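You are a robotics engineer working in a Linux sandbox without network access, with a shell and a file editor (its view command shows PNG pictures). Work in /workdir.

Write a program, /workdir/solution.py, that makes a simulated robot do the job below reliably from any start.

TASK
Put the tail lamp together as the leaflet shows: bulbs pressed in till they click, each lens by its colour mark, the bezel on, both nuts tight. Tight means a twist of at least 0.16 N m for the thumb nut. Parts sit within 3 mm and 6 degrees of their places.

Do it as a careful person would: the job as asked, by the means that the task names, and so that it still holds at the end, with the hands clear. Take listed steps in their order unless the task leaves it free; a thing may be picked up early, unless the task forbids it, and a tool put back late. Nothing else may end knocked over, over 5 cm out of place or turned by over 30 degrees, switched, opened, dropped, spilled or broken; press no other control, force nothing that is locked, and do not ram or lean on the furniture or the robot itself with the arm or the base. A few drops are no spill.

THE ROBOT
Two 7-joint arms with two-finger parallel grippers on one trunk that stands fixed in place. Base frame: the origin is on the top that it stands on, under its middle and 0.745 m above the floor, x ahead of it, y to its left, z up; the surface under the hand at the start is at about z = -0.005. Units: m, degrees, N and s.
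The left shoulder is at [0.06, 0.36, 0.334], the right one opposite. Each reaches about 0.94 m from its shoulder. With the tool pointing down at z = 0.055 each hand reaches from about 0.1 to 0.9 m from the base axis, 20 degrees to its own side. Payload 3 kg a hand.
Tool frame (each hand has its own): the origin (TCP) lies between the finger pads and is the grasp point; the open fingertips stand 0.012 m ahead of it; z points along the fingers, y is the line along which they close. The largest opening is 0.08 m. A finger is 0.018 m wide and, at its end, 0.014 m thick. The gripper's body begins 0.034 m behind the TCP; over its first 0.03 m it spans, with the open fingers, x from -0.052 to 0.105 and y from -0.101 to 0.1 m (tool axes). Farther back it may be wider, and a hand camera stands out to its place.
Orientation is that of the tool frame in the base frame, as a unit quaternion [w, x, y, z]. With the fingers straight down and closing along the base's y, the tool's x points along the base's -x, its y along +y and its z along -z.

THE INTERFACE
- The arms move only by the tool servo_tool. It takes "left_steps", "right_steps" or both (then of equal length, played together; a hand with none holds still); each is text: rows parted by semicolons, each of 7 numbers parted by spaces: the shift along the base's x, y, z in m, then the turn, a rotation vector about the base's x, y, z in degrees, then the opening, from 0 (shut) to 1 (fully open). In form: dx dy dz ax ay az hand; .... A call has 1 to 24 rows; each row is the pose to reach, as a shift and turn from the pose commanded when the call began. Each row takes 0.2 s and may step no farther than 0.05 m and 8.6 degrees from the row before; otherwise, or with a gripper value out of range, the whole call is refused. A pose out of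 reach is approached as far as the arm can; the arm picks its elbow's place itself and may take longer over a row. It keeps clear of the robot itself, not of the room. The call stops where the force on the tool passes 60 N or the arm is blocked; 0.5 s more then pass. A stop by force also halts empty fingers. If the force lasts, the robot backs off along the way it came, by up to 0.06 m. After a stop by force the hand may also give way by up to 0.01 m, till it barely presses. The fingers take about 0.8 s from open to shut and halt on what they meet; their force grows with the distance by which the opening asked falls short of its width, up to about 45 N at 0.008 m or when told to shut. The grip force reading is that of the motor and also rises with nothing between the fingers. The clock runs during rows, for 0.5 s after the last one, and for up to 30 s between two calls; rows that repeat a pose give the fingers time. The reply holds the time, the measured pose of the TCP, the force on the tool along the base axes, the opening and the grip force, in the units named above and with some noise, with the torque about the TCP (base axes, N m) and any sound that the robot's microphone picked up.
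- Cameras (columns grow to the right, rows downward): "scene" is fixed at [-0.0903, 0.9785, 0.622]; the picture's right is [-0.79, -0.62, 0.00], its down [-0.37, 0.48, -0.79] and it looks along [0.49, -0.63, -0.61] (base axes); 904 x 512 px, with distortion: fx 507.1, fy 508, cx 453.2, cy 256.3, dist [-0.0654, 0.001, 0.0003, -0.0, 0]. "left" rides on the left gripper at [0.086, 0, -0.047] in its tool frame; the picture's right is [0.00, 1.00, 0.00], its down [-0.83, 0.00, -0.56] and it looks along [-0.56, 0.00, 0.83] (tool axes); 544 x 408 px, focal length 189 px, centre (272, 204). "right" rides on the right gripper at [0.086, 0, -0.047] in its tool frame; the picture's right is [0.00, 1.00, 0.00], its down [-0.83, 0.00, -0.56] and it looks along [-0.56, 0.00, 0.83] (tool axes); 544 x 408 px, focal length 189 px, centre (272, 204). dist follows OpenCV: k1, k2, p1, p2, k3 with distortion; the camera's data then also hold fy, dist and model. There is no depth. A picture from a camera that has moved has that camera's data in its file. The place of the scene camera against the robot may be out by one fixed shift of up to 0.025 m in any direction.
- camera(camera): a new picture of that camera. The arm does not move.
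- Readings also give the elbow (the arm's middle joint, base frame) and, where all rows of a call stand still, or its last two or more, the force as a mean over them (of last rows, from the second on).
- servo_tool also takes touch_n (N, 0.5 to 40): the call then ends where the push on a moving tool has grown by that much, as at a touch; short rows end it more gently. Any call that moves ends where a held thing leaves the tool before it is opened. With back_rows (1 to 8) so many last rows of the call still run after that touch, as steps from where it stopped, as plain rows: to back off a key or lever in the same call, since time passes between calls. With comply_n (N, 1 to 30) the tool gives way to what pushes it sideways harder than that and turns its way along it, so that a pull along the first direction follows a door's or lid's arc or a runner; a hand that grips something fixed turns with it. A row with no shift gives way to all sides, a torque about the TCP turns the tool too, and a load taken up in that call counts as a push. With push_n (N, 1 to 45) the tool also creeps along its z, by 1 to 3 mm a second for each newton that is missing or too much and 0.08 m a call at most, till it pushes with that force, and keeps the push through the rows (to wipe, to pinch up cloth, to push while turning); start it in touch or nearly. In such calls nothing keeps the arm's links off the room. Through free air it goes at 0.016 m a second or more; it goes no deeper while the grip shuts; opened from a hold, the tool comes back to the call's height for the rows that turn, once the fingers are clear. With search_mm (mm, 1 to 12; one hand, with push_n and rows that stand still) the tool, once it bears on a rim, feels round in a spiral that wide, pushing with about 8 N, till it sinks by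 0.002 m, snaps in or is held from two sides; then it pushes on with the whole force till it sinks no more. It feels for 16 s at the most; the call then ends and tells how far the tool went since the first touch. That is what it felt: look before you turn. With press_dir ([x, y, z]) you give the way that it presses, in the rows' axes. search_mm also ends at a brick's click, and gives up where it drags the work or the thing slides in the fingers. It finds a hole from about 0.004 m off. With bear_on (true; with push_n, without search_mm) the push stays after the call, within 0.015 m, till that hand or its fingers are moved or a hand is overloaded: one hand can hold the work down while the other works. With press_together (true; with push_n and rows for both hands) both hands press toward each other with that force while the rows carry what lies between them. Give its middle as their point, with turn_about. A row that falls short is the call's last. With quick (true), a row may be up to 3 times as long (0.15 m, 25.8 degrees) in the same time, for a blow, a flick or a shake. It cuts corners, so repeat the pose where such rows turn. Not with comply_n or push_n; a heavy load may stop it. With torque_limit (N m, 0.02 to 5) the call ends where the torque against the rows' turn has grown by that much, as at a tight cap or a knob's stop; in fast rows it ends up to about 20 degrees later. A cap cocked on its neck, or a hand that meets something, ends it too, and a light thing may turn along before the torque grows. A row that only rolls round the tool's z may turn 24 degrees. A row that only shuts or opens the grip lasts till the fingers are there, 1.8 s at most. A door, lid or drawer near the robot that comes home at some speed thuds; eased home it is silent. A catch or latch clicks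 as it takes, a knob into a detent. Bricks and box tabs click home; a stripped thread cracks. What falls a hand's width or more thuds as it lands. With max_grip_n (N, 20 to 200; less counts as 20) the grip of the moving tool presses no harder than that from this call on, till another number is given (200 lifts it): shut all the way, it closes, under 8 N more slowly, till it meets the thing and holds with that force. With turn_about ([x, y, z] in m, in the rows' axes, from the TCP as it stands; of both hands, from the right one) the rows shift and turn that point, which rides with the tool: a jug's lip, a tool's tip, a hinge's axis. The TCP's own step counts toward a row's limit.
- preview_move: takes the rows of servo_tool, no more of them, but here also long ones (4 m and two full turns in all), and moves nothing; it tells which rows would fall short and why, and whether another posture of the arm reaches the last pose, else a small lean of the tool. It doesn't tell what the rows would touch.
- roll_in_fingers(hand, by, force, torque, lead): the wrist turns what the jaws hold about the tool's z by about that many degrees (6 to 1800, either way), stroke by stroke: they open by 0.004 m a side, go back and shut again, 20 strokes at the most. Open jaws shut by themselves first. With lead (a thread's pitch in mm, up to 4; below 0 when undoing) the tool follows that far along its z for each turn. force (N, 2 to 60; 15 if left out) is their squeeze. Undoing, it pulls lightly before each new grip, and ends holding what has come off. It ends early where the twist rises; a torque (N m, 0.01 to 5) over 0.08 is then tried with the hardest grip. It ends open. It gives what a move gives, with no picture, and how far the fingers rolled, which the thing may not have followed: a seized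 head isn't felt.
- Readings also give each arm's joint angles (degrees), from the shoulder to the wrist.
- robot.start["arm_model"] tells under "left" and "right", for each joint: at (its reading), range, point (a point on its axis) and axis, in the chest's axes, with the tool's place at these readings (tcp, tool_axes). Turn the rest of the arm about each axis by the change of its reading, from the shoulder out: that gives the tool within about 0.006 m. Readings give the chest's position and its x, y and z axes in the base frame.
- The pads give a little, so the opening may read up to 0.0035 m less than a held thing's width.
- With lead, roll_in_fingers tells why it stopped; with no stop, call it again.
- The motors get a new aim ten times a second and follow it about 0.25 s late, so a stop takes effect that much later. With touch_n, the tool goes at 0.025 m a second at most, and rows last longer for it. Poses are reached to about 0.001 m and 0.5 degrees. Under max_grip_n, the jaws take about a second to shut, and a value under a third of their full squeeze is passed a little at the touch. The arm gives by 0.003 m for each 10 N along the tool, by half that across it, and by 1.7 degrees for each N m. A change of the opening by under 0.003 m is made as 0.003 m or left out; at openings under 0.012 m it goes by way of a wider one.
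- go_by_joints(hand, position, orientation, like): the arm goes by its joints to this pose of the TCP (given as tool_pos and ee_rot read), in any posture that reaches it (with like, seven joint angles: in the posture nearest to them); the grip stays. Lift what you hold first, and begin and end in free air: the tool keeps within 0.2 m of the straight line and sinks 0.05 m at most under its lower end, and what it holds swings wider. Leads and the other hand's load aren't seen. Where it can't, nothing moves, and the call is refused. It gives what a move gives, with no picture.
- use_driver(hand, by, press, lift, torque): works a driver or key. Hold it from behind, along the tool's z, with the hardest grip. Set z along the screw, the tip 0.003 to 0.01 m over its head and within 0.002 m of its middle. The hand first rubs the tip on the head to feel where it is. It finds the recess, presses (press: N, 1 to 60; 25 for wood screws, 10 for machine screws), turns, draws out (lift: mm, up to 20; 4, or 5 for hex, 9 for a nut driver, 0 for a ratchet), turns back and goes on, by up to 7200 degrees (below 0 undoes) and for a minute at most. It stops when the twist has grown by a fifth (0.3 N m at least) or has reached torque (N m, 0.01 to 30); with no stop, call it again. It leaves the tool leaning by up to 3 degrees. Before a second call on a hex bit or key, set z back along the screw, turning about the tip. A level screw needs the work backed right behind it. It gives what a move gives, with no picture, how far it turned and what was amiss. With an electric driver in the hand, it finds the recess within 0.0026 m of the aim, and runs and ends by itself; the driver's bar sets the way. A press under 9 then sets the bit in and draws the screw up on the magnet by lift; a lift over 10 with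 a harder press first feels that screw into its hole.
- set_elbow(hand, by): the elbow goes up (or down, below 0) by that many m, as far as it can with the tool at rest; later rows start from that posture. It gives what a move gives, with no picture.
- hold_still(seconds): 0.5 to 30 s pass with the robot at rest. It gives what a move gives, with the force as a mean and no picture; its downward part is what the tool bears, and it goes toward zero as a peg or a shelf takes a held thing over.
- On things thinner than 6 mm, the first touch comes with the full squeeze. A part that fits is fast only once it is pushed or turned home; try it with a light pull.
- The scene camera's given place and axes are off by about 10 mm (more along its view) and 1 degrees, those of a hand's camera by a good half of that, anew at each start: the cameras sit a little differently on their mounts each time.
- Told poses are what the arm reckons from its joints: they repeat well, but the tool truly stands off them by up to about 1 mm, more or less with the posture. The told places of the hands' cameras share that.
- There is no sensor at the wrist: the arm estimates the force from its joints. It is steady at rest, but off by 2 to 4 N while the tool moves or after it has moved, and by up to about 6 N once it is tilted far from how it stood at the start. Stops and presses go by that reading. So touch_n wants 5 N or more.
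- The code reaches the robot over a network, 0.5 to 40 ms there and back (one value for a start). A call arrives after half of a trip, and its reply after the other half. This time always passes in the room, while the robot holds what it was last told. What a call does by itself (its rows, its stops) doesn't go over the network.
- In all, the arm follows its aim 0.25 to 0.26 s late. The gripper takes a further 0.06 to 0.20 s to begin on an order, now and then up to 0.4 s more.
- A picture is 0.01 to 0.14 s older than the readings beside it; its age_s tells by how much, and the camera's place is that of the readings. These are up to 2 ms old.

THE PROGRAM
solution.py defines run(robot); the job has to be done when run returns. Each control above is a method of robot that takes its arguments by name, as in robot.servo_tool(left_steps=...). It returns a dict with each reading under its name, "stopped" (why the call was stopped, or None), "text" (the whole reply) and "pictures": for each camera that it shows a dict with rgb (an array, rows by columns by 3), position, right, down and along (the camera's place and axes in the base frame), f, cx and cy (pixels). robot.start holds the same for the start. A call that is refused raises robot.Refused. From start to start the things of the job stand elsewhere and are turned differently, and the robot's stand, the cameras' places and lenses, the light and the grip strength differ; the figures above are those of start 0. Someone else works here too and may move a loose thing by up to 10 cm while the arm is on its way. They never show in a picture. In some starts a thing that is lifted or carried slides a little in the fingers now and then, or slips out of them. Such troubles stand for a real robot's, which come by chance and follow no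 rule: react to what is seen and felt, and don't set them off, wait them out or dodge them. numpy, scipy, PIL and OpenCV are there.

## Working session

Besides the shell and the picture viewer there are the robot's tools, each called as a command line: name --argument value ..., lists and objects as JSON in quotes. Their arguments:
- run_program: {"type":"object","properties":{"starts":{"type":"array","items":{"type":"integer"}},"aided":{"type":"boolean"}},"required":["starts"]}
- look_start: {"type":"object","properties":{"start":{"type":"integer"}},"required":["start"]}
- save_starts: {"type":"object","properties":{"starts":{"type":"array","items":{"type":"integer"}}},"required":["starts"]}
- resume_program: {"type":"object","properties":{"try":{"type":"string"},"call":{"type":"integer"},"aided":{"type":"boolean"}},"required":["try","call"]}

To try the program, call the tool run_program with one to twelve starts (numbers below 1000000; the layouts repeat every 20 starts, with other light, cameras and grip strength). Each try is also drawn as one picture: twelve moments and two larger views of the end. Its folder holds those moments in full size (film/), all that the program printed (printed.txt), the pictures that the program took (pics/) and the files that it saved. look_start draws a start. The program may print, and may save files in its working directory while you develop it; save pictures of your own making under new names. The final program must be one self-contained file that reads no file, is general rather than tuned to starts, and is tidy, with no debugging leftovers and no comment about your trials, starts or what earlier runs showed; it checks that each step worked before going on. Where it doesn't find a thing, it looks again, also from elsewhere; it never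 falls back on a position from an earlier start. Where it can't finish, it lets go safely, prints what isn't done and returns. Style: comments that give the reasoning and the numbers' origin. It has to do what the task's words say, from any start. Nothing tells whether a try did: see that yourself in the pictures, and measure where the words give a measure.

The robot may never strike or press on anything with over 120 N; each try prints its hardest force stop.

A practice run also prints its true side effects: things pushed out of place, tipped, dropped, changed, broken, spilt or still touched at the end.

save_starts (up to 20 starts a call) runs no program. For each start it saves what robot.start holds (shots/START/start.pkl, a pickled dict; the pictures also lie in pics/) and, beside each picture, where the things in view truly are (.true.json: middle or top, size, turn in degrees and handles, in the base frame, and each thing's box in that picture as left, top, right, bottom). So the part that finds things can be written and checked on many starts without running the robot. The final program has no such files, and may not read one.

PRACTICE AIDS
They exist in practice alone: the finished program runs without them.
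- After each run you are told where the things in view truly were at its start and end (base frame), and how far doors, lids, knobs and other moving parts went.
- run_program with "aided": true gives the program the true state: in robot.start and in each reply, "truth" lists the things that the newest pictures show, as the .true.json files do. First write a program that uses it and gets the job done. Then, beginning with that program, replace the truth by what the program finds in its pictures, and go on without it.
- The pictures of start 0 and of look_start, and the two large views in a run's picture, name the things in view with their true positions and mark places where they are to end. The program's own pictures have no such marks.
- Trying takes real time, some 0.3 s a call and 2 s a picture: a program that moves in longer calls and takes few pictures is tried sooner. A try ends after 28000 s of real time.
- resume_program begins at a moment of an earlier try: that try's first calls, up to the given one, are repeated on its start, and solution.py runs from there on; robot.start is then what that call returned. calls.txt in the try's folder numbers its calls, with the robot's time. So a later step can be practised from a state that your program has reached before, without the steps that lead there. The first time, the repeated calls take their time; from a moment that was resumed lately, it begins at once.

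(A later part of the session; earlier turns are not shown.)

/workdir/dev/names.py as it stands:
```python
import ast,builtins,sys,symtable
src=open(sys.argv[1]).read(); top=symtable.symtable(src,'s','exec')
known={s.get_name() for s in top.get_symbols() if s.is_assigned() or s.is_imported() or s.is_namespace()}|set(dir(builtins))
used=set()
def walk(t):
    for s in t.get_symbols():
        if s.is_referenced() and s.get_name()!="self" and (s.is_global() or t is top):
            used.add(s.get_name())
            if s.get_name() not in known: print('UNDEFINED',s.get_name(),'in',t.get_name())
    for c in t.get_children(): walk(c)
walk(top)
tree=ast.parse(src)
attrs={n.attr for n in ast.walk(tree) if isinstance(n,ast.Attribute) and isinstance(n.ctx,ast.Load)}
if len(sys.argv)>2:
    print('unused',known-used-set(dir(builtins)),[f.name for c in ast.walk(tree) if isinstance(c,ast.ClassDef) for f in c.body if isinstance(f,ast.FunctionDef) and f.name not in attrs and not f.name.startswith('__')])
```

```bash
cd /workdir && cat src/d_calib.py src/e_find.py src/f_arm.py
```

```text
# ---------------------------------------------------------------- calibration

GRID = 0.05  # the cutting mat's squares


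def colour_cast(views):
    """The camera's tint, read off the palest things in sight: the leaflet, the fingers."""
    pixels = np.vstack([view.rgb[::3, ::3].reshape(-1, 3) for view in views])
    pixels = pixels[pixels.max(1) < 245]
    palest = pixels[pixels.min(1) >= np.percentile(pixels.min(1), 93)]
    return np.median(palest / palest.mean(1, keepdims=True), 0)


def grid_pixels(view):
    """Pixels on the middle of the mat's pale lines, and the heading of the line at each."""
    mat = cv2.erode(is_mat(cv2.blur(view.rgb, (5, 5))) & view.clear, np.ones((9, 9)))
    grey = np.log(view.rgb.mean(2) + 10)
    du, dv, duu, duv, dvv = (ndimage.gaussian_filter(grey, 1.5, order)
                             for order in ((0, 1), (1, 0), (0, 2), (1, 1), (2, 0)))
    bend = np.maximum(np.hypot((duu - dvv) / 2, duv) - (duu + dvv) / 2, 1e-9)
    angle = np.arctan2(2 * duv, duu - dvv) / 2
    to_crest = (dv * np.cos(angle) - du * np.sin(angle)) / bend
    found = np.nonzero(mat & (bend > 0.003) & (abs(to_crest) < 0.5))
    along = np.c_[np.cos(angle[found]), np.sin(angle[found])]
    uv = np.transpose(found[::-1]) + along[:, ::-1] * [-1, 1] * to_crest[found][:, None]
    places = view.on_level(uv, 0)
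    near = flat_distance(places, view.camera.p) < 0.35
    return uv[near], heading((view.on_level(uv + along, 0) - places)[near].T)


def calibrate(views):
    """From views with the hand open: how the camera truly sits on its mount, and the table's height.

    The finger pads fix its place against the tool; the mat's grid fixes its tilt and the height.
    """
    mounts = [view.tool.inverse() * view.told for view in views]
    mount = mounts[0].moved(np.mean([mounts[0].twist_to(other) for other in mounts], 0))
    # In the mean picture the fingers stay sharp while the room behind them fades.
    hand = copy.copy(views[0])
    hand.rgb, hand.camera, hand.clear = np.mean([view.rgb for view in views], 0), mount, np.ones_like(hand.clear)
    _, _, normals = hand.trace(Pose(), PAD_EDGES)
    shifts = np.mgrid[-16:17, -16:17, -20:21:2].reshape(3, -1).T / 1000
    uv = hand.project(PAD_EDGES[:, :3] - (shifts @ mount.R.T)[:, None])
    grey = np.log(hand.rgb.mean(2) + 10)
    steps = sample(grey, uv + 1.5 * normals) - sample(grey, uv - 1.5 * normals)
    best = np.argmax(np.sqrt(abs(steps.reshape(len(uv), -1, 8).mean(2))).sum(1))
    pad_pixels = uv[best] + normals * find_edges(hand.rgb, uv[best], normals, 3)[0][:, None]

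    lines = [grid_pixels(view) for view in views]
    grid_yaw = np.angle(sum(np.exp(4j * np.radians(headings)).sum() for _, headings in lines), deg=True) / 4
    families = {quarter: [uv[abs(wrap(2 * (headings - grid_yaw - quarter))) < 20] for uv, headings in lines]
                for quarter in (0, 90)}

    def misfit(values):  # in pixels
        correction, (table, yaw, roll) = Pose().moved(values[:6]), values[6:]
        hand.camera = Pose(R=turn(UP, roll)) * mount * correction  # the last joint's reading is a little off
        errors = [2 * ((hand.project(PAD_EDGES[:, :3]) - pad_pixels) * normals).sum(1)] * 20  # they count most
        for view in views:
            view.camera = view.told * correction
        for quarter, family in families.items():
            places = np.vstack([view.on_level(pixels, table) for view, pixels in zip(views, family)])
            phases = np.exp(2j * np.pi / GRID * places @ turn(UP, yaw + quarter) @ Y)
            errors.append(np.angle(phases * phases.sum().conj()) * GRID / (2 * np.pi) * hand.focal / hand.told.p[2])
        return np.concatenate(errors)

    values = np.r_[shifts[best], 0, 0, 0, -0.005, grid_yaw, 0]
    for tolerance in (2, 0.3):
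        values = least_squares(misfit, values, loss="cauchy", f_scale=tolerance, x_scale="jac", max_nfev=25).x
    if np.median(abs(misfit(values))) > 0.8:
        raise Setback("the camera could not be calibrated")
    return Pose().moved(values[:6]), values[6]


# ---------------------------------------------------------------- finding things

CELL = 0.002
# The part of the table that the left hand can work on, as a map.
MAP = np.dstack(np.mgrid[0:0.72:CELL, -0.42:0.9:CELL])


def from_above(view, z, cells=MAP):
    """The view as a map of whatever lies at height z, and how steeply it sees each cell."""
    uv = view.project(np.dstack([cells, np.full(cells.shape[:2], z)]))
    steepness = np.cos(np.arctan2(flat_distance(cells, view.camera.p), view.camera.p[2] - z))
    return sample(view.rgb, uv), np.float32(steepness * view.shows(uv))


def mat_area(views, table):
    """The map's cells that lie over the cutting mat, less a margin: the table's rim has the nuts' colour."""
    green = sum((2.0 * is_mat(rgb) - 1) * steepness ** 10 for rgb, steepness in (from_above(view, table) for view in views))
    patches, _ = ndimage.label(ndimage.binary_opening(green > 0, iterations=3))
    cells = np.argwhere((patches > 0) & (np.bincount(patches.ravel())[patches] > (0.1 / CELL) ** 2))
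    area = cv2.fillConvexPoly(np.zeros(green.shape, np.uint8), cv2.convexHull(np.int32(cells[:, ::-1])), 1)
    return ndimage.binary_erosion(area, iterations=5)


def likely_places(kind, views, table, count, area=True):
    """Where, and turned how, the map looks most like the kind does from above."""
    maps, steepness = zip(*(from_above(view, table + kind.rests[0][1] + kind.inside[0, 2] + 0.002) for view in views))
    weights = np.array(steepness) ** 10 + 1e-9
    likeness = cv2.GaussianBlur(np.float32(np.average(kind.likeness(np.array(maps)), 0, weights)), (0, 0), 1)
    half = int(np.linalg.norm(kind.outside, axis=1).max() / CELL) + 2
    scores, yaws = np.zeros((2, *likeness.shape), np.float32)
    for yaw in kind.yaws:
        stencil = np.zeros((2 * half + 1, 2 * half + 1), np.float32)
        for points, sign in ((kind.inside, 1), (kind.outside, -1)):
            np.add.at(stencil, tuple(np.int32((turn(UP, yaw) @ points.T)[:2] / CELL + half + 0.5)), sign / len(points))
        score = cv2.filter2D(likeness, -1, stencil) * (np.max(steepness, 0) > 0.6)
        scores, yaws = np.maximum(score, scores), np.where(score > scores, yaw, yaws)
    peaks = np.nonzero((scores == ndimage.maximum_filter(scores, 15)) & (scores > 0.12) & area)
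    return [(MAP[peaks][i], yaws[peaks][i], scores[peaks][i]) for i in np.argsort(-scores[peaks])[:count]]


def best_views(views, point, count=3):
    showing = [view for view in views if view.shows(view.project(point))]
    return sorted(showing, key=lambda view: np.linalg.norm(view.camera.p - point))[:count]


def play(across, up, tilt, yaw):
    return np.array([across, across, up, tilt, tilt, yaw])


def with_base_found(bulb, views, within):
    """Turn a lying bulb so that its base covers the bright, yellowish streak beside the ball.

    The base mirrors the tray at its outline, so edges tell little about it.
    """
    poses = [bulb.turned(yaw) for yaw in sorted(range(-within, within, 3), key=abs)]
    points = np.array([[(0, y, -z) for z in (16, 19, 22, 25)] for y in (-11, 11, -5, -2.5, 0, 2.5, 5)]) / 1000
    streak = 0
    for view in views:
        uv = view.project(np.array([pose(points) for pose in poses]))
        logs = np.log(sample(view.rgb, uv) + 15)
        tone = 4 * logs[..., 0] - 3 * logs[..., 2]
        rays = unit(np.array([pose(points[4]) for pose in poses]) - view.camera.p)
        past_ball = np.linalg.norm(np.cross(rays, bulb.p - view.camera.p), axis=-1) > 0.0135
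        streak = streak + (tone[:, 2:].mean(1) - tone[:, :2].mean(1)) * past_ball * view.shows(uv[:, 4])
    return poses[np.argmax(streak.mean(1) + streak.min(1))]


def stands_out(kind, pose, views):
    """The share of its surroundings that a thing at this pose beats in its own colour."""
    shares = []
    for view in views:
        rim = outlines(kind, pose, view)[:, :3]
        inside = kind.sole if pose.axis[2] < -0.9 else kind.inside
        outside = rim + 0.005 * unit(rim) if kind.is_round else kind.outside
        pixels = (view.project(pose(points)) for points in (inside, outside))
        within, beside = (kind.likeness(sample(view.rgb, uv))[view.shows(uv)] for uv in pixels)
        if len(within) and len(beside):
            shares.append(np.mean(np.percentile(within, 30) > beside + 0.15))
    return np.mean(sorted(shares)[-2:]) if shares else 0.0


def pose_at(kind, place, yaw, views, ground):
    """The way of lying at this place that the views bear out best, and how well (0 to 1)."""
    trials = []
    for rank, (tilt, height) in enumerate(kind.rests):
        point = np.r_[place, ground + height]
        near = best_views(views, point)
        for way in range(0, 360, 45) if tilt % 180 and kind is not BULB else [yaw]:
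            pose = Pose(point, turn(UP, way) @ turn(Y, tilt))
            if kind in LENSES:  # the map smears a tall thing out along the line of sight
                pose, _ = fit(kind, pose, near, play(0.01, 0.0005, 0.1, 10), reach=14)
            if kind is BEZEL:  # it may lie across other things, so the ground says little of its height
                pose, _ = fit(kind, pose, near, play(0.005, 0.008, 6, 2), reach=14)
                point = pose.p
            pose, support = fit(kind.outline, pose, near, play(0.004, 0.003, 0.3, 20 if kind.is_round else 2))
            share, afloat = stands_out(kind, pose, near), max(abs(pose.p[2] - point[2]) - 0.0015, 0)
            merit = support * min(share, 0.75) - 0.01 * rank - 40 * afloat
            trials.append((merit, support * share - 12 * afloat, pose, point, near))
    _, score, pose, point, near = max(trials, key=lambda trial: trial[0])
    if abs(pose.p[2] - point[2]) < 0.003:  # the ground tells its height better than distant views do
        pose = fit(kind.outline, pose.at_height(point[2]), near, play(0.002, 0.0001, 0.1, 1))[0]
    if kind is BULB and near and pose.axis[2] < 0.9:
        pose = with_base_found(pose, near, 180)
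    # A glimpse between the masks proves little: together the views have to show the whole thing.
    in_sight = sum(view.shows(view.project(pose(kind.outside))).mean() for view in near)
    # Among the many ways that a toppled part can lie, one fits any blob somewhat.
    return pose, score * min(in_sight, 1) ** 2 - 0.08 * (kind is not BULB and pose.axis[2] < 0.9)


# ---------------------------------------------------------------- the arms

FULL_GAP = 0.08
FIRMEST = 200  # the limit on the grip that means none
COLUMN = np.array([0.06, 0.36, 0])  # the foot of the left arm
# From the arm model: nearer to its column than this, an arm that points down runs out
# of elbow and has to fold its wrist over. That in turn limits how high it can hover.
FOLD_RADIUS = 0.32
HOVER_BY_RADIUS = [0.16, 0.19, 0.22, FOLD_RADIUS], [0.07, 0.09, 0.105, 0.115]


class Arm:
    """One arm with its gripper and camera. Both arms share the newest readings."""

    def __init__(self, robot, side, readings):
        self.robot, self.side, self.readings = robot, side, readings
        self.sign = 1 if side == "left" else -1
        self.column = COLUMN * [1, self.sign, 1]
        # Rows count from the commanded pose, so that one is tracked beside the measured one.
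        self.aim, self.opening = self.pose, FULL_GAP
        self.correction, self.cast = Pose(), 1
        self.sounds = ""

    def read(self, name):
        return np.array(self.readings[f"{self.side}_{name}"])

    @property
    def pose(self):
        return Pose(self.read("tool_pos"), Rotation.from_quat(np.roll(self.read("ee_rot"), -1)).as_matrix())

    @property
    def gap(self):
        return float(self.read("finger_gap"))

    @property
    def fold(self):
        """The way (-1, 0 or 1) the wrist is folded: the forearm rolled over and the wrist bent backward."""
        roll, bend = self.read("joint angles")[4:6]
        return int(np.sign(roll)) if abs(roll) > 90 and bend < 20 else 0

    @property
    def is_holding(self):
        return self.opening == 0 and self.gap > 0.004

    def order(self, control, **arguments):
        try:
            reply = getattr(self.robot, control)(**arguments)
        except self.robot.Refused as refusal:
            raise Setback(f"{control} was refused: {refusal}") from None
        self.readings.update(reply)
        self.sounds += str(reply.get("heard") or "")
        return reply

    def look(self):
        self.order("hold_still", seconds=0.5)  # the arm settles, and the picture is older than the readings
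        picture = self.robot.camera(camera=self.side)["pictures"][self.side]
        return View(picture, self.pose, self.gap, self.correction, self.cast)

    def follow(self, path, **options):
        """Go through these poses, one a row; tell whether nothing stopped it."""
        for start in range(0, len(path), 24):
            leg = path[start:start + 24]
            rows = [" ".join(f"{v:.5f}" for v in (*self.aim.twist_to(pose), self.opening / FULL_GAP)) for pose in leg]
            reply = self.order("servo_tool", **{f"{self.side}_steps": ";".join(rows)}, **options)
            if reply["stopped"] or "out of reach" in reply["text"] or "push_n" in options:
                self.aim = self.pose
                return False
            self.aim = leg[-1]
        return True

    def slide(self, goal, step=0.03, spin=8, **options):
        """Go straight toward goal, by at most step and spin a row."""
        twist = self.aim.twist_to(goal)
        count = np.ceil(max(1, np.linalg.norm(twist[:3]) / step, np.linalg.norm(twist[3:]) / spin))
        return self.follow([self.aim.moved(twist * row / count) for row in np.arange(1, count + 1)], **options)

    def reach(self, goal, **options):
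        if not self.slide(goal, **options):
            raise Setback(f"the {self.side} hand was held up on its way")

    def grip(self, opening, force=FIRMEST):
        self.opening = min(opening, FULL_GAP)
        self.slide(self.aim, max_grip_n=force)

    def take_over(self, other, width):
        """Close on what the other hand holds, which lets go only once this one feels the right width."""
        opening = self.opening
        self.grip(0, 28)
        if abs(self.gap - width) > 0.004:
            self.grip(opening)
            raise Setback(f"the {self.side} hand missed what the other holds")
        other.grip(other.gap + 0.012)

    def lower(self, z, force=6):
        """Go straight down toward the height z; tell whether the hand or its load touched something."""
        goal = self.aim.at_height(z)
        touched = not self.slide(goal, step=0.003, touch_n=force)
        if touched:
            self.aim = goal.at_height(self.pose.p[2])
        return touched

    def wiggle_past(self, z):
        """Creep down past the height z, darting about within 1.4 mm, so that a close-fitting part finds its way in."""
        self.lower(z + 0.002, 12)
        middle, heights = self.aim, np.arange(z + 0.002, z - 0.004, -0.00009)
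        # The golden angle spreads the places evenly over the disc; some 20 of them pass in 2 mm of descent.
        path = [middle.at_height(height).shifted(turn(UP, 137.5 * row) @ X * 0.0014 * np.sqrt(0.755 * row % 1))
                .turned(0.4 * np.sin(1.1 * row)) for row, height in enumerate(heights)]
        self.follow(path + [middle.at_height(heights[-1])], touch_n=20)  # rubbing inside the fit takes about 10 N

    def bearings(self, pose):
        """Distance and heading of a pose from the column, and the tool's yaw against that heading."""
        azimuth = heading(pose.p - self.column)
        return flat_distance(pose.p, self.column), azimuth, wrap(heading(pose.R[:, 1]) - 90 - azimuth)

    def wrist_turn(self, pose, fold):
        """About how far the last joint is from the middle of its range (-45, give or take 164)."""
        return wrap(self.sign * self.bearings(pose)[2] - 160 * fold + 45)

    def fold_for(self, pose):
        """The way (-1, 0 or 1) to fold the wrist for a pose that points down; the present one if it will do."""
        leeway = 0.008 * (flat_distance(pose.p, self.aim.p) < 0.02)  # a small correction is no reason to change
        if self.bearings(pose)[0] > FOLD_RADIUS + (0.02 + leeway if self.fold else -0.005 - leeway):
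            return 0
        return min((1, -1), key=lambda fold: abs(self.wrist_turn(pose, fold)) * (fold != self.fold or
                                                                               abs(self.wrist_turn(pose, fold)) > 120))

    def strain(self, pose):
        return abs(self.wrist_turn(pose, self.fold_for(pose)))

    def can_reach(self, pose):
        """Whether a pose that points down is in reach."""
        radius, _, yaw = self.bearings(pose)
        # Near the column the camera has to be on the far side.
        least_yaw = np.interp(radius, [0.14, 0.16, 0.19, 0.21, 0.215], [181, 160, 140, 100, 0])
        return radius < 0.78 and abs(yaw) >= least_yaw and self.strain(pose) < 156 - 15 * abs(self.fold_for(pose))

    def posture_for(self, pose, fold):
        """Joint angles that are right at the gates, and elsewhere good enough to pick among the solutions."""
        azimuth, last = self.bearings(pose)[1], self.wrist_turn(pose, fold) - 45
        middle = [9, 53 * fold, 150, 162 * fold, -26] if fold else [-9, 0, 168, 0, 21]
        return [-self.sign * azimuth - 48 * fold, *middle, last]

    def pose_in(self, posture):
        """Where the arm model has the tool at these joint angles."""
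        model = self.robot.start["arm_model"][self.side]
        pose = Pose(model["tcp"], np.transpose(model["tool_axes"]))
        for point, axis, angle in reversed(list(zip(model["point"], model["axis"], posture - model["at"]))):
            pose = Pose(point, turn(axis, angle)) * Pose(point).inverse() * pose
        return pose.shifted(self.robot.start["chest position"])

    def swing(self, goal, posture=None):
        """Go by the joints."""
        posture = self.posture_for(goal, self.fold) if posture is None else posture
        orientation = np.roll(Rotation.from_matrix(goal.R).as_quat(), 1)
        reply = self.order("go_by_joints", hand=self.side, position=goal.p.tolist(),
                           orientation=orientation.tolist(), like=[float(angle) for angle in posture])
        self.aim = self.pose if reply["stopped"] else goal
        if reply["stopped"]:
            raise Setback(f"the {self.side} arm was stopped on its way")

    def hover(self, pose):
        """The pose, raised if need be so that the hand and its load clear all parts."""
        return pose.at_height(max(pose.p[2], np.interp(self.bearings(pose)[0], *HOVER_BY_RADIUS)))

    def gate(self, azimuth, yaw, fold):
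        """A pose on a ring round the column, where the hand is free to turn any way."""
        place = [0.265, 0, 0.12] if fold else [0.335, 0, 0.125]
        return pointing_down(self.column + turn(UP, azimuth) @ place, azimuth + yaw)

    def rise(self):
        goal = self.hover(self.aim)
        if goal.p[2] > self.aim.p[2] + 0.002:
            self.slide(goal, step=0.02)
        # A push leaves the commanded pose deeper than the tool stood; in free air the two agree again.
        if np.linalg.norm(self.pose.p - self.aim.p) > 0.0015:
            self.aim = self.pose
            self.slide(goal)

    def withdraw(self):
        self.rise()
        if self.aim.p[2] < 0.15:
            self.slide(self.gate(*self.bearings(self.aim)[1:], self.fold))

    def refold(self, fold):
        """Change the wrist's fold, by way of none."""
        self.withdraw()
        if fold != self.fold:
            inward = -52 * self.sign  # the hand swings out; here it is far from the leaflet and the table's edges
            self.swing(self.gate(inward, self.bearings(self.aim)[2], self.fold))
            for stage in (0, fold) if fold and self.fold else (fold,):
                goal = self.posture_for(self.gate(inward, self.sign * (160 * stage - 45), stage), stage)
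                # The hand tips by 20 degrees on the way, which with a load is allowed only bit by bit.
                for posture in np.linspace(self.read("joint angles"), goal, 8)[1:]:
                    self.swing(self.pose_in(posture), posture)

    def travel(self, goal):
        """Hover over a pose that points down. Long ways go by the joints, since long rows let the elbow wander."""
        twist, fold = self.aim.twist_to(goal), self.fold_for(goal)
        wrist_turns = self.wrist_turn(self.aim, fold) - self.wrist_turn(goal, fold)
        if np.linalg.norm(twist[:2]) > 0.12 or fold != self.fold or abs(wrist_turns) > 60:
            self.refold(fold)
            self.swing(self.gate(*self.bearings(goal)[1:], fold))
        self.rise()
        self.reach(self.hover(goal))

    def let_go(self):
        self.grip(self.gap + 0.01)
        self.rise()

    def set_down(self, pose):
        """Lower what the hand holds toward a pose until it touches, and leave it there."""
        self.travel(pose)
        self.lower(pose.p[2])
        self.let_go()

    def park(self):
        goal = pointing_down(self.column + turn(UP, 40 * self.sign) @ [0.4, 0, 0.32], 40 * self.sign)
        if np.linalg.norm(goal.p - self.aim.p) > 0.01:
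            self.refold(0)
            self.swing(goal)
```

```bash
cd /workdir && cat src/g_bench.py; cat dev/hook.py; cat dev/build.sh; cat dev/sm.py
```

```text
# ---------------------------------------------------------------- what is known of the table

# How many there are of each part; the large come first, so that no detail of theirs is taken for a small one.
PARTS = {**dict.fromkeys(LENSES, 1), BEZEL: 1, NUT: 2, BULB: 3}
CREDIBLE = 0.42  # the least share of a shape that pictures have to bear out; clutter gives up to about 0.4


@dataclass(eq=False)
class Thing:
    kind: Kind
    pose: Pose

    def carried_by(self, frame):
        return Thing(self.kind, frame * self.pose)

    @property
    def points(self):
        return self.pose(np.vstack(self.kind.solids + [self.kind.edges[:, :3]]))

    @property
    def top(self):
        return self.points[:, 2].max()

    @property
    def tilt(self):
        return angle_between(self.pose.axis, UP)

    @property
    def is_upright(self):
        return self.tilt < 30


class Bench:
    """The table's height and the things on it, as last seen."""

    def __init__(self, table):
        self.table = table
        self.leaflet = self.body = self.area = None
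        self.views, self.lens_order, self.trays, self.rings, self.loose = [], [], [], [], []
        self.mounted = []  # their poses count from the body

    def update(self, views):
        """Find everything anew in views of the whole table."""
        self.leaflet = self.best_match(LEAFLET, views)
        # The leaflet shows pictures of all the parts, which must not be taken for them.
        self.views = [view.without([self.leaflet]) for view in views]
        self.trays = [self.best_match(kind, self.views) for kind in TRAYS]
        self.find_body()
        self.area = mat_area(views, self.table) & (flat_distance(abs(MAP), COLUMN) > 0.14)  # the arms are white too
        self.loose = []
        for kind, count in PARTS.items():
            missing = count - sum(thing.kind is kind for thing in self.mounted)
            self.loose += self.sightings(kind)[:missing] if missing else []
        # A standing bulb hides its ring.
        self.rings = self.sightings(RING) + [Thing(RING, thing.pose.at_height(self.trays[0].top))
                                             for thing in self.loose if thing.kind is BULB and thing.is_upright]

    def best_match(self, kind, views):
        fits = []
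        for place, yaw, score in likely_places(kind, views, self.table, 3):
            pose = Pose([*place, self.table], turn(UP, yaw))
            pose, support = fit(kind, pose, best_views(views, pose.p), play(0.004, 0.0005, 0.1, 2))
            fits.append((pose, score * support))
        if not fits:
            raise Setback(f"the {kind.name} is not to be seen")
        return Thing(kind, max(fits, key=lambda found: found[1])[0])

    def ground(self, place):
        on_tray = any((abs(tray.pose.local([*place[:2], 0])) < tray.kind.inside.max(0))[:2].all() for tray in self.trays)
        return self.table + TRAY_FLOOR * on_tray

    def lamp(self, pose=None):
        """The body and the parts on it."""
        return [thing.carried_by(pose or self.body) for thing in (Thing(BODY, Pose()), *self.mounted)]

    def obstacles(self, but=None):
        things = [self.leaflet, *self.trays, *self.rings, *self.loose, *([] if but and but.kind is BODY else self.lamp())]
        return np.vstack([thing.points for thing in things if thing is not but])

    def fit_body(self, pose, views, widely=True):
        """Fit it closely both where it is expected and where a wide search leads, which a parallel edge can mislead."""
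        views = [view.without(self.lamp(pose)[1:]) for view in best_views(views, pose.p) or views]
        slack = play(0.003, 0.0001, 0.02, 1.5)
        starts = [pose, fit(BODY, pose, views, slack)[0]] if widely else [pose]
        return max((fit(BODY, start, views, slack / 5) for start in starts), key=lambda found: found[1])

    def mark_colours(self, pose):
        """For each colour mark, how much it is like each lens. From behind, the body's ridge hides the marks."""
        marks = []
        for mark in pose(MARKS):
            colours = [sample(view.rgb, view.project(mark + circle(0.002, 0))).mean(0)
                       for view in best_views(self.views, mark, 6) if pose.local(view.camera.p)[1] < 0.5 * view.camera.p[2]]
            marks.append(np.median(colours, 0) if colours else np.zeros(3))
        return np.transpose([kind.likeness(np.array(marks)) for kind in LENSES])

    def find_body(self):
        """Its shape is the same from both ends; the colour marks, along one side, tell which is which."""
        fits = [self.fit_body(Pose([*place, self.table], turn(UP, yaw)), self.views)
                for place, yaw, _ in likely_places(BODY, self.views, self.table, 3)]
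        pose, support = max(fits, key=lambda found: found[1], default=(None, 0))
        if support < CREDIBLE:
            raise Setback("the lamp body is not to be seen")
        ways = pose, pose * Pose(R=turn(UP, 180))
        if self.body:
            self.body = max(ways, key=lambda way: way.R[:, 0] @ self.body.R[:, 0])
            return
        readings = [(np.trace(colours[:, order]), way, [LENSES[i] for i in order])
                    for way, colours in zip(ways, map(self.mark_colours, ways))
                    for order in itertools.permutations(range(3))]
        print('marks', np.round([r[0] for r in readings], 2), 'support', round(support, 2))  # dbg
        _, self.body, self.lens_order = max(readings, key=lambda reading: reading[0])

    def follow_body(self, view, widely=True):
        pose, support = self.fit_body(self.body, [view], widely)
        print('  body', round(support, 2), (self.body.twist_to(pose) * [1e3, 1e3, 1e3, 1, 1, 1]).round(1))  # dbg
        if support < CREDIBLE:
            raise Setback("the lamp body is not where it was")
        self.body = pose

    def sightings(self, kind):
        """Things of this kind in the views, the surest first, apart from where something else is known to be."""
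        taken = np.vstack([self.body(np.outer(SOCKETS + STUDS, X))] + [
            thing.pose(thing.kind.inside) for thing in self.loose + self.lamp()[1:]])
        # On its head, only the flange of the white lens is white.
        guises = [kind, replace(kind, inside=kind.sole * [1, 1, -1])] if kind is LENSES[0] else [kind]
        found = [pose_at(kind, place, yaw, self.views, self.ground(place)) for guise in guises
                 for place, yaw, _ in likely_places(guise, self.views, self.table, 14 if kind.width < 0.03 else 7, self.area)
                 if flat_distance(taken, place).min() > 0.01]
        found.sort(key=lambda sighting: -sighting[1])
        print('  sight', kind.name, [(round(float(s), 2), p.p.round(4).tolist(), round(angle_between(p.axis, UP))) for p, s in found if s > 0.3])  # dbg
        return [Thing(kind, pose) for pose, score in found if score > CREDIBLE]

    def follow(self, thing, view):
        """Place a loose thing anew. Only of the bezel does one view tell height and tilt; of others they are kept."""
        slack = play(0.003, 0.002, 1.5, 1) if thing.kind is BEZEL else play(0.004, 0.0002, 0.2, 2)
        pose, support = fit(thing.kind.outline, thing.pose, [view], slack)
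        print('  follow', round(support, 2), (thing.pose.twist_to(pose)[:3] * 1e3).round(1))  # dbg
        if support < CREDIBLE:
            raise Setback(f"the {thing.kind.name} is not where it was")
        thing.pose = with_base_found(pose, [view], 12) if thing.kind is BULB and not thing.is_upright else pose

    def near_seat(self, seat, views):
        """The part that the views show on its seat or within a few mm of it, if any."""
        part = seat.carried_by(self.body)
        taller = [thing for thing in self.lamp()[1:] if thing.top > part.top - 0.001]
        views = [view.without(taller) for view in best_views(views, part.pose.p)]
        # With its height kept, a part that sits too high shows in a single view as shifted.
        pose, score = fit(part.kind.outline, part.pose, views, play(0.002, 0.003 if len(views) > 1 else 0.0003, 1, 1))
        score *= stands_out(part.kind, pose, views)
        print('  filled', round(score, 2), round(stands_out(part.kind, pose, views), 2), ((self.body.local(pose.p) - seat.pose.p) * 1e3).round(1), round(angle_between(pose.axis, UP), 1))  # dbg
        truth(part)  # dbg
        return Thing(part.kind, pose) if score > CREDIBLE else None

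    def sits_on(self, part, seat, high=0.003):
        """Whether a part was seen, and within the task's 3 mm and 6 degrees of its place."""
        if not part:
            return False
        off = self.body.local(part.pose.p) - seat.pose.p
        return np.hypot(*off[:2]) < 0.003 and off[2] < high and part.tilt < 6

    def open_spots(self, column):
        """Places on or between the trays, well away from all things and in easy reach from this column; the best first."""
        spots = MAP[::5, ::5].reshape(-1, 2)
        spots = spots[Delaunay(np.vstack([tray.points[:, :2] for tray in self.trays])).find_simplex(spots) >= 0]
        spots = np.c_[spots, np.full(len(spots), self.table)]
        spots = spots[(self.leaflet.pose.local(spots)[:, 0] < -HAND_RADIUS) & (flat_distance(spots, column) > FOLD_RADIUS)]
        room = cKDTree(self.obstacles()[:, :2]).query(spots[:, :2])[0]
        print('  spot', room.max())  # dbg
        return spots[np.argsort(0.02 * flat_distance(spots, column) - np.minimum(room, 0.06))][:max(np.sum(room > 0.04), 30)]

    def roomy_place(self):
        """The nearest pose of the body at which the hand clears the column and the leaflet at all seats."""
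        others = np.vstack([thing.points for thing in (self.leaflet, *self.trays, *self.loose)])
        twists = np.mgrid[-12:13, -12:13, 0:1, 0:1, 0:1, -15:16].reshape(6, -1).T * [0.01, 0.01, 0, 0, 0, 5]
        for twist in twists[np.argsort(np.linalg.norm(twists * [1, 1, 0, 0, 0, 0.0016], axis=1))]:
            seats = self.body.moved(twist)(np.outer(SOCKETS + STUDS, X))
            # The column is 0.11 in radius; at the palm's height the leaflet has leant back by 0.03 at least.
            room = min(flat_distance(seats, COLUMN).min() - 0.11, 0.03 - self.leaflet.pose.local(seats)[:, 0].max())
            if room < HAND_RADIUS + 0.005 * twist.any():
                continue
            way = [self.body.moved(share * twist) for share in (0.3, 0.6, 1) if twist.any()]
            if not any((abs(pose.local(others)) < [0.133, 0.053, 0.05]).all(1).any() for pose in way):  # 5 mm all round
                return self.body.moved(twist)
        raise Setback("there is no room to work on the lamp body")


# ---- dev hooks
import sys,pickle,time
np.set_printoptions(suppress=True,precision=4,linewidth=200)
SHOTS=[]; TRUTH={}
class Spy:
    def __init__(s,robot): s._r=robot; s.start=robot.start; s.Refused=robot.Refused; s.n=0; s.last=robot.start; s.log=open('log.txt','w',buffering=1); s.f=open('shots.pk','wb'); s.k=0
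    def __getattr__(s,name):
        def call(**kw):
            h=kw.get('hand') or ('right' if 'right_steps' in kw else 'left'); s.n+=1
            short={k:(v if not k.endswith('steps') else '%dx[%s]'%(v.count(';')+1,' '.join('%g'%round(float(a),4 if i<3 else 2) for i,a in enumerate(v.split(';')[-1].split())))) for k,v in kw.items() if k not in('orientation','hand')}
            short=' '.join(f"{k[:6]}={np.round(v,3).tolist() if isinstance(v,list) else v}" for k,v in short.items())
            try: r=getattr(s._r,name)(**kw)
            except s.Refused as e: print(f'#{s.n} REFUSED',name,short,e,file=s.log); raise
            if name=='camera':
                c=kw['camera']; pic=dict(r['pictures'][c]); q=s.last[c+'_ee_rot']
                pic.update(pose=(np.array(s.last[c+'_tool_pos']),Rotation.from_quat([*q[1:],q[0]]).as_matrix()),gap=s.last[c+'_finger_gap'],truth=r.get('truth'),h=c,tag=f'#{s.n}')
                pic['rgb']=cv2.imencode('.png',pic['rgb'],[16,1])[1]; pickle.dump(pic,s.f); s.f.flush(); TRUTH['now']=r.get('truth')
                print(f'#{s.n} shot {s.k}',file=s.log); s.k+=1
            else:
                s.last=r
                if name!='hold_still' or r.get('heard'):
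                    extra=[l for l in r['text'].split('\n') if not l.startswith(('left_','right_','chest','time_s','truth','stopped','left joints allow','right joints allow'))]
                    print(f"#{s.n} t{r['time_s']} {name[:5]} {h[0]} {short} -> {r[h+'_tool_pos']} F{r[h+'_wrist_force']} Tz{r[h+'_torque'][2]} g{r[h+'_finger_gap']}/{r[h+'_finger_force']} q{np.round(r[h+'_joint angles']).astype(int).tolist()}".replace(', ',' '),(r['stopped'] or '')[:60],' '.join(extra)[:260],file=s.log)
            return r
        return call
_run=run
def run(robot):
    spy=Spy(robot); out=sys.stdout; sys.stdout=spy.log; t=time.process_time()
    try: _run(spy)
    finally: sys.stdout=out; print('calls',spy.n,'shots',spy.k,'cpu',round(time.process_time()-t))
def truth(thing):
    T=[t for t in TRUTH.get('now') or [] if thing.kind.name in t['name']]
    if T:
        c=thing.pose({BULB:[0,0,-.008],BODY:[0,0,.019]}.get(thing.kind,[0,0,0])); t=min(T,key=lambda t:np.linalg.norm(t['centre']-c))
        print('    truth',t['name'],t['centre'],'err',((c-t['centre'])*1e3).round(1),'tilt',t['tilt'],round(thing.tilt,1),'yaw',t['yaw'],round(heading(thing.pose.R[:,0]),1))
#!/bin/bash
# dev build: sources + hooks
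cd /workdir; cat src/*.py dev/hook.py $@ > solution.py; python dev/names.py solution.py
import sys,glob,re
# one line per attempt
for d in sorted(glob.glob('/workdir/runs/'+sys.argv[1])):
    print('---',d.split('/')[-1]); out=''
    for l in open(d+'/log.txt'):
        l=l.rstrip(); w=l.split()
        nums=lambda s:[float(x) for x in re.findall(r'-?\d+\.?\d*',s)]
        if l.startswith('=='): print(out) if out else 0; out=w[1][:5]+':'
        elif l.startswith('  grasp'): out+=f" g{w[1]}{'M' if w[3]=='True' else ''} r{nums(l)[2]:.2f}"
        elif l.startswith('  held'): n=nums(l); out+=f" h{n[0]*100:.0f}"+(f"{n[1:]}" if n[0]<.6 or abs(n[1])>2.5 or abs(n[3]-{'bulb:':4,'thumb':7.5,'bezel':6}.get(out[:5],-1))>3.5 or 5<abs(n[4])<50 or abs(n[5])>5 else '')
        elif l.startswith('  body') and float(w[1])<.55: out+=' b'+w[1]
        elif l.startswith('  follow') and float(w[1])<.6: out+=' fo'+w[1]
        elif l.startswith('  short'): n=nums(l)[-3:]; out+=f" SEARCH{n}" if 'search' in l else f" s{n[0]}"
        elif l.startswith('  click'): out+=' click'+w[2]
        elif l.startswith('  stops'): out+=w[1]
        elif l.startswith('  filled'): n=nums(l); out+=f" F{n[0]*100:.0f}/{(n[2]**2+n[3]**2+n[4]**2)**.5:.1f}"
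        elif l.startswith('Setback'): out+=f' !{call}'+l[8:70]
        elif l.startswith(('Not f','The tail')): out+='\n'+l
        elif l.startswith('#'):
            call=w[0]
            if 'heard' in l and 'snap' not in l: out+=f' [{call} '+l.split('heard:')[1][:20]+']'
            if 'left the tool' in l or 'held thing' in l: out+=f' [{call} LEFT TOOL]'
            if 'out of reach' in l or 'fell short' in l: out+=f' [{call} reach]'
    print(out)
```

View /workdir/start0/pics/000_scene.png

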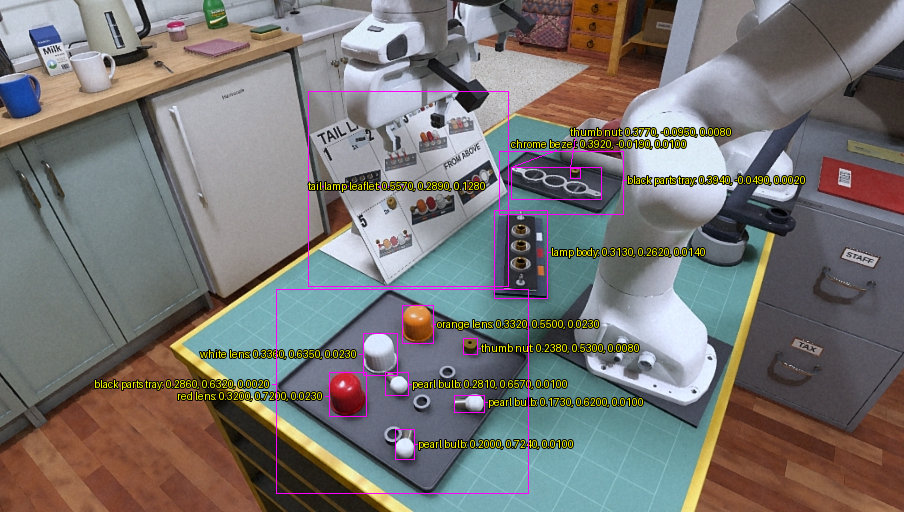

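```bash
cd /workdir && dev/build.sh
```

```text
(no output)
```

run_program --starts '[211,219,207,213,215,209,210,217]' --aided true

```text
start 211: the program ran to its end; ended at 1394 s after 938 calls; force stops 0; side effects: none; picture: runs/052_start211/film.png
truly, at the start (base frame, m): lamp body middle [0.283, 0.148, 0.018], turned 22.0 degrees; orange lens middle [0.357, 0.359, 0.027], turned -85.0 degrees; red lens middle [0.343, 0.528, 0.027], turned -85.0 degrees; white lens middle [0.36, 0.444, 0.027], turned -85.0 degrees; chrome bezel middle [0.329, -0.208, 0.014], turned 2.0 degrees; pearl bulb middle [0.285, 0.555, 0.015], turned 28.0 degrees; pearl bulb middle [0.254, 0.499, 0.015], turned -52.0 degrees; pearl bulb middle [0.298, 0.391, 0.015], turned 79.0 degrees; thumb nut middle [0.236, 0.318, 0.012], turned -57.0 degrees; thumb nut middle [0.312, -0.284, 0.012], turned -88.0 degrees; tail lamp leaflet middle [0.586, 0.053, 0.132], turned -85.0 degrees; black parts tray middle [0.31, 0.44, 0.006], turned -85.0 degrees
truly, at the end (base frame, m): lamp body middle [0.283, 0.148, 0.018], turned 22.0 degrees; orange lens middle [0.231, 0.127, 0.039], turned -175.0 degrees; red lens middle [0.283, 0.148, 0.039], turned 165.0 degrees; white lens middle [0.335, 0.169, 0.039], turned 165.0 degrees; chrome bezel middle [0.283, 0.148, 0.022], turned -158.0 degrees; thumb nut middle [0.172, -0.025, 0.011], turned -85.0 degrees; thumb nut middle [0.183, 0.108, 0.035], turned 28.0 degrees; red t-shirt middle [0.354, -0.472, 0.028], its own corners (two of the hem, then the upper outer ends) [[0.376, -0.482, 0.005], [0.346, -0.47, 0.056], [0.253, -0.48, 0.004], [0.449, -0.462, 0.004]], the middle of its top edge [0.255, -0.394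, 0.007], 23% lying open; shallow basket middle [0.354, -0.459, 0.024], turned 5.0 degrees; black parts tray middle [0.31, 0.44, 0.006], turned -85.0 degrees
calls 938 shots 119 cpu 70

start 219: the program ran to its end; ended at 1139 s after 711 calls; force stops 0; side effects: none; picture: runs/052_start219/film.png
truly, at the start (base frame, m): lamp body middle [0.324, 0.169, 0.011], turned -129.0 degrees; orange lens middle [0.449, 0.381, 0.02], turned -94.0 degrees; red lens middle [0.461, 0.551, 0.02], turned -94.0 degrees; white lens middle [0.465, 0.466, 0.02], turned -94.0 degrees; chrome bezel middle [0.362, -0.181, 0.007], turned -10.0 degrees; pearl bulb middle [0.314, 0.581, 0.007], turned -74.0 degrees; pearl bulb middle [0.3, 0.467, 0.007], turned 161.0 degrees; pearl bulb middle [0.358, 0.438, 0.017], turned -94.0 degrees; thumb nut middle [0.353, 0.375, 0.005], turned -94.0 degrees; black parts tray middle [0.415, 0.469, -0.001], turned -94.0 degrees; black parts tray middle [0.357, -0.211, -0.001], turned -100.0 degrees
truly, at the end (base frame, m): lamp body middle [0.323, 0.17, 0.011], turned -129.0 degrees; orange lens middle [0.358, 0.213, 0.032], turned 176.0 degrees; red lens middle [0.323, 0.17, 0.032], turned -174.0 degrees; white lens middle [0.288, 0.126, 0.032], turned 167.0 degrees; chrome bezel middle [0.323, 0.17, 0.015], turned 52.0 degrees; thumb nut middle [0.255, 0.086, 0.028], turned -180.0 degrees; thumb nut middle [0.39, 0.254, 0.028], turned -131.0 degrees; red t-shirt middle [0.297, -0.44, 0.021], its own corners (two of the hem, then the upper outer ends) [[0.317, -0.453, -0.002], [0.29, -0.435, 0.049], [0.197, -0.427, -0.003], [0.393, -0.447, -0.003]], the middle of its top edge [0.215, -0.344, 0.0], 23% lying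 open; black parts tray middle [0.415, 0.469, -0.001], turned -94.0 degrees; shallow basket middle [0.3, -0.427, 0.017], turned -6.0 degrees
calls 711 shots 64 cpu 32

start 207: the program ran to its end; ended at 1436 s after 917 calls; force stops 0; side effects: none; picture: runs/052_start207/film.png
truly, at the start (base frame, m): lamp body middle [0.311, 0.12, 0.015], turned 166.0 degrees; orange lens middle [0.45, 0.356, 0.023], turned -96.0 degrees; red lens middle [0.467, 0.525, 0.023], turned -96.0 degrees; white lens middle [0.468, 0.44, 0.023], turned -96.0 degrees; chrome bezel middle [0.308, -0.194, 0.011], turned -4.0 degrees; pearl bulb middle [0.35, 0.53, 0.011], turned -103.0 degrees; pearl bulb middle [0.402, 0.488, 0.011], turned -113.0 degrees; pearl bulb middle [0.292, 0.409, 0.011], turned -161.0 degrees; thumb nut middle [0.354, 0.353, 0.009], turned -96.0 degrees; thumb nut middle [0.283, -0.267, 0.009], turned -94.0 degrees; black parts tray middle [0.418, 0.445, 0.003], turned -96.0 degrees; tail lamp leaflet middle [0.616, 0.037, 0.128], turned -101.0 degrees
truly, at the end (base frame, m): lamp body middle [0.311, 0.12, 0.015], turned 166.0 degrees; orange lens middle [0.366, 0.106, 0.035], turned -62.0 degrees; red lens middle [0.312, 0.12, 0.035], turned -62.0 degrees; white lens middle [0.257, 0.133, 0.035], turned 99.0 degrees; chrome bezel middle [0.312, 0.12, 0.018], turned 166.0 degrees; thumb nut middle [0.416, 0.093, 0.031], turned 131.0 degrees; thumb nut middle [0.207, 0.146, 0.031], turned -174.0 degrees; red t-shirt middle [0.296, -0.461, 0.024], its own corners (two of the hem, then the upper outer ends) [[0.317, -0.474, 0.001], [0.289, -0.457, 0.052], [0.196, -0.45, 0.001], [0.392, -0.467, 0.001]], the middle of its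 top edge [0.214, -0.366, 0.003], 23% lying open; shallow basket middle [0.299, -0.448, 0.021], turned -6.0 degrees; black parts tray middle [0.418, 0.445, 0.003], turned -96.0 degrees
calls 917 shots 90 cpu 61

start 213: the program ran to its end; ended at 1435 s after 933 calls; force stops 0; side effects: none; picture: runs/052_start213/film.png
truly, at the start (base frame, m): lamp body middle [0.309, 0.364, 0.012], turned -171.0 degrees; orange lens middle [0.314, 0.56, 0.021], turned -80.0 degrees; red lens middle [0.284, 0.727, 0.021], turned -80.0 degrees; white lens middle [0.309, 0.645, 0.021], turned -80.0 degrees; chrome bezel middle [0.32, 0.001, 0.008], turned 18.0 degrees; pearl bulb middle [0.172, 0.734, 0.008], turned 31.0 degrees; pearl bulb middle [0.159, 0.687, 0.008], turned 98.0 degrees; pearl bulb middle [0.167, 0.612, 0.008], turned 75.0 degrees; thumb nut middle [0.202, 0.503, 0.006], turned 53.0 degrees; thumb nut middle [0.324, -0.076, 0.006], turned -72.0 degrees; tail lamp leaflet middle [0.568, 0.337, 0.126], turned -80.0 degrees; black parts tray middle [0.329, -0.027, 0.0], turned -72.0 degrees; black parts tray middle [0.26, 0.636, 0.0], turned -80.0 degrees
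truly, at the end (base frame, m): lamp body middle [0.307, 0.325, 0.012], turned -121.0 degrees; orange lens middle [0.335, 0.374, 0.033], turned -123.0 degrees; red lens middle [0.307, 0.325, 0.033], turned -71.0 degrees; white lens middle [0.279, 0.277, 0.033], turned -21.0 degrees; chrome bezel middle [0.307, 0.325, 0.016], turned -121.0 degrees; thumb nut middle [0.252, 0.233, 0.029], turned -73.0 degrees; thumb nut middle [0.362, 0.418, 0.029], turned 77.0 degrees; black parts tray middle [0.26, 0.636, 0.0], turned -80.0 degrees; tail lamp leaflet middle [0.568, 0.337, 0.126], turned -80.0 degrees
calls 933 shots 68 cpu 35

start 215: the program ran to its end; ended at 1298 s after 842 calls; force stops 0; side effects: none; picture: runs/052_start215/film.png
truly, at the start (base frame, m): lamp body middle [0.308, 0.305, 0.012], turned 118.0 degrees; orange lens middle [0.304, 0.556, 0.021], turned -81.0 degrees; red lens middle [0.277, 0.724, 0.021], turned -81.0 degrees; white lens middle [0.3, 0.641, 0.021], turned -81.0 degrees; chrome bezel middle [0.35, 0.014, 0.008], turned 17.0 degrees; pearl bulb middle [0.13, 0.688, 0.008], turned -136.0 degrees; pearl bulb middle [0.224, 0.666, 0.008], turned -150.0 degrees; pearl bulb middle [0.171, 0.627, 0.008], turned -129.0 degrees; thumb nut middle [0.17, 0.503, 0.006], turned 59.0 degrees; thumb nut middle [0.353, -0.064, 0.006], turned -73.0 degrees; black parts tray middle [0.359, -0.015, 0.0], turned -73.0 degrees; black parts tray middle [0.251, 0.634, 0.0], turned -81.0 degrees; tail lamp leaflet middle [0.574, 0.344, 0.126], turned -81.0 degrees; red t-shirt middle [0.394, -0.266, 0.022], its own corners (two of the hem, then the upper outer ends) [[0.418, -0.272, -0.001], [0.387, -0.263, 0.05], [0.295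, -0.282, -0.002], [0.488, -0.245, -0.002]], the middle of its top edge [0.289, -0.197, 0.001], 23% lying open; shallow basket middle [0.393, -0.252, 0.018], turned 10.0 degrees
truly, at the end (base frame, m): lamp body middle [0.319, 0.315, 0.012], turned 109.0 degrees; orange lens middle [0.337, 0.262, 0.033], turned -114.0 degrees; red lens middle [0.319, 0.315, 0.033], turned -24.0 degrees; white lens middle [0.301, 0.368, 0.033], turned 26.0 degrees; chrome bezel middle [0.319, 0.315, 0.016], turned -71.0 degrees; thumb nut middle [0.284, 0.417, 0.029], turned -49.0 degrees; thumb nut middle [0.353, 0.213, 0.029], turned -52.0 degrees; black parts tray middle [0.251, 0.634, 0.0], turned -81.0 degrees; tail lamp leaflet middle [0.574, 0.344, 0.126], turned -81.0 degrees
calls 842 shots 68 cpu 31

start 209: the program ran to its end; ended at 1514 s after 1000 calls; force stops 3, the hardest at 74 N; side effects: none; picture: runs/052_start209/film.png
truly, at the start (base frame, m): lamp body middle [0.312, 0.223, 0.015], turned 44.0 degrees; orange lens middle [0.314, 0.548, 0.024], turned -82.0 degrees; red lens middle [0.291, 0.716, 0.024], turned -82.0 degrees; white lens middle [0.312, 0.633, 0.024], turned -82.0 degrees; chrome bezel middle [0.323, -0.033, 0.011], turned 11.0 degrees; pearl bulb middle [0.207, 0.688, 0.012], turned 7.0 degrees; pearl bulb middle [0.204, 0.649, 0.021], turned -82.0 degrees; pearl bulb middle [0.245, 0.599, 0.012], turned 115.0 degrees; thumb nut middle [0.243, 0.457, 0.005], turned -6.0 degrees; thumb nut middle [0.318, -0.11, 0.009], turned -79.0 degrees; tail lamp leaflet middle [0.577, 0.242, 0.129], turned -80.0 degrees; black parts tray middle [0.329, -0.062, 0.003], turned -79.0 degrees; black parts tray middle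 [0.263, 0.626, 0.003], turned -82.0 degrees
truly, at the end (base frame, m): lamp body middle [0.303, 0.223, 0.015], turned 49.0 degrees; orange lens middle [0.266, 0.181, 0.036], turned -174.0 degrees; red lens middle [0.304, 0.223, 0.036], turned -75.0 degrees; white lens middle [0.341, 0.265, 0.036], turned -38.0 degrees; chrome bezel middle [0.304, 0.223, 0.019], turned -132.0 degrees; thumb nut middle [0.375, 0.304, 0.032], turned -36.0 degrees; black parts tray middle [0.263, 0.626, 0.003], turned -82.0 degrees; red t-shirt middle [0.366, -0.297, 0.025], its own corners (two of the hem, then the upper outer ends) [[0.388, -0.305, 0.002], [0.358, -0.295, 0.053], [0.266, -0.309, 0.001], [0.46, -0.282, 0.001]], the middle of its top edge [0.263, -0.224, 0.004], 23% lying open
calls 1000 shots 92 cpu 69

start 210: the program ran to its end; ended at 1510 s after 957 calls; force stops 0; side effects: none; picture: runs/052_start210/film.png
truly, at the start (base frame, m): lamp body middle [0.404, 0.291, 0.01], turned -73.0 degrees; orange lens middle [0.41, 0.494, 0.019], turned -90.0 degrees; red lens middle [0.41, 0.664, 0.019], turned -90.0 degrees; white lens middle [0.42, 0.579, 0.019], turned -90.0 degrees; chrome bezel middle [0.37, -0.069, 0.006], turned 2.0 degrees; pearl bulb middle [0.247, 0.683, 0.006], turned -168.0 degrees; pearl bulb middle [0.284, 0.604, 0.006], turned -100.0 degrees; pearl bulb middle [0.33, 0.522, 0.006], turned 161.0 degrees; thumb nut middle [0.3, 0.464, 0.004], turned -34.0 degrees; thumb nut middle [0.352, -0.144, 0.004], turned -88.0 degrees; black parts tray middle [0.37, 0.579, -0.002], turned -90.0 degrees; tail lamp leaflet middle [0.612, 0.219, 0.123], turned -92.0 degrees; black parts tray middle [0.371, -0.099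, -0.002], turned -88.0 degrees
truly, at the end (base frame, m): lamp body middle [0.393, 0.289, 0.01], turned -78.0 degrees; orange lens middle [0.382, 0.343, 0.031], turned -128.0 degrees; red lens middle [0.393, 0.289, 0.031], turned 143.0 degrees; white lens middle [0.405, 0.234, 0.031], turned -158.0 degrees; chrome bezel middle [0.393, 0.289, 0.014], turned 102.0 degrees; thumb nut middle [0.416, 0.183, 0.027], turned 144.0 degrees; thumb nut middle [0.371, 0.394, 0.027], turned 106.0 degrees; black parts tray middle [0.37, 0.579, -0.002], turned -90.0 degrees; red t-shirt middle [0.339, -0.335, 0.02], its own corners (two of the hem, then the upper outer ends) [[0.361, -0.345, -0.004], [0.332, -0.331, 0.048], [0.239, -0.334, -0.004], [0.435, -0.331, -0.004]], the middle of its top edge [0.248, -0.249, -0.002], 23% lying open; shallow basket middle [0.341, -0.321, 0.016], turned 0.0 degrees
calls 957 shots 96 cpu 70

start 217: the program ran to its end; ended at 1302 s after 856 calls; force stops 0; side effects: none; picture: runs/052_start217/film.png
truly, at the start (base frame, m): lamp body middle [0.295, 0.29, 0.014], turned 155.0 degrees; orange lens middle [0.323, 0.559, 0.023], turned -80.0 degrees; red lens middle [0.292, 0.726, 0.023], turned -80.0 degrees; white lens middle [0.317, 0.644, 0.023], turned -80.0 degrees; chrome bezel middle [0.408, -0.004, 0.01], turned 5.0 degrees; pearl bulb middle [0.158, 0.729, 0.01], turned -18.0 degrees; pearl bulb middle [0.238, 0.64, 0.01], turned -143.0 degrees; pearl bulb middle [0.187, 0.558, 0.01], turned -127.0 degrees; thumb nut middle [0.195, 0.505, 0.008], turned 55.0 degrees; thumb nut middle [0.395, -0.081, 0.008], turned -85.0 degrees; tail lamp leaflet middle [0.577, 0.306, 0.128], turned -83.0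 degrees; black parts tray middle [0.411, -0.034, 0.002], turned -85.0 degrees; black parts tray middle [0.268, 0.635, 0.002], turned -80.0 degrees
truly, at the end (base frame, m): lamp body middle [0.346, 0.29, 0.014], turned 120.0 degrees; orange lens middle [0.374, 0.242, 0.035], turned -103.0 degrees; red lens middle [0.346, 0.29, 0.035], turned -12.0 degrees; white lens middle [0.318, 0.339, 0.035], turned 36.0 degrees; chrome bezel middle [0.346, 0.29, 0.018], turned 120.0 degrees; thumb nut middle [0.292, 0.384, 0.031], turned -3.0 degrees; thumb nut middle [0.4, 0.197, 0.031], turned -58.0 degrees; black parts tray middle [0.268, 0.635, 0.002], turned -80.0 degrees; red t-shirt middle [0.367, -0.287, 0.024], its own corners (two of the hem, then the upper outer ends) [[0.39, -0.295, 0.0], [0.36, -0.285, 0.052], [0.268, -0.299, 0.0], [0.462, -0.272, 0.0]], the middle of its top edge [0.266, -0.213, 0.002], 23% lying open; tail lamp leaflet middle [0.577, 0.306, 0.128], turned -83.0 degrees
calls 856 shots 77 cpu 41
```

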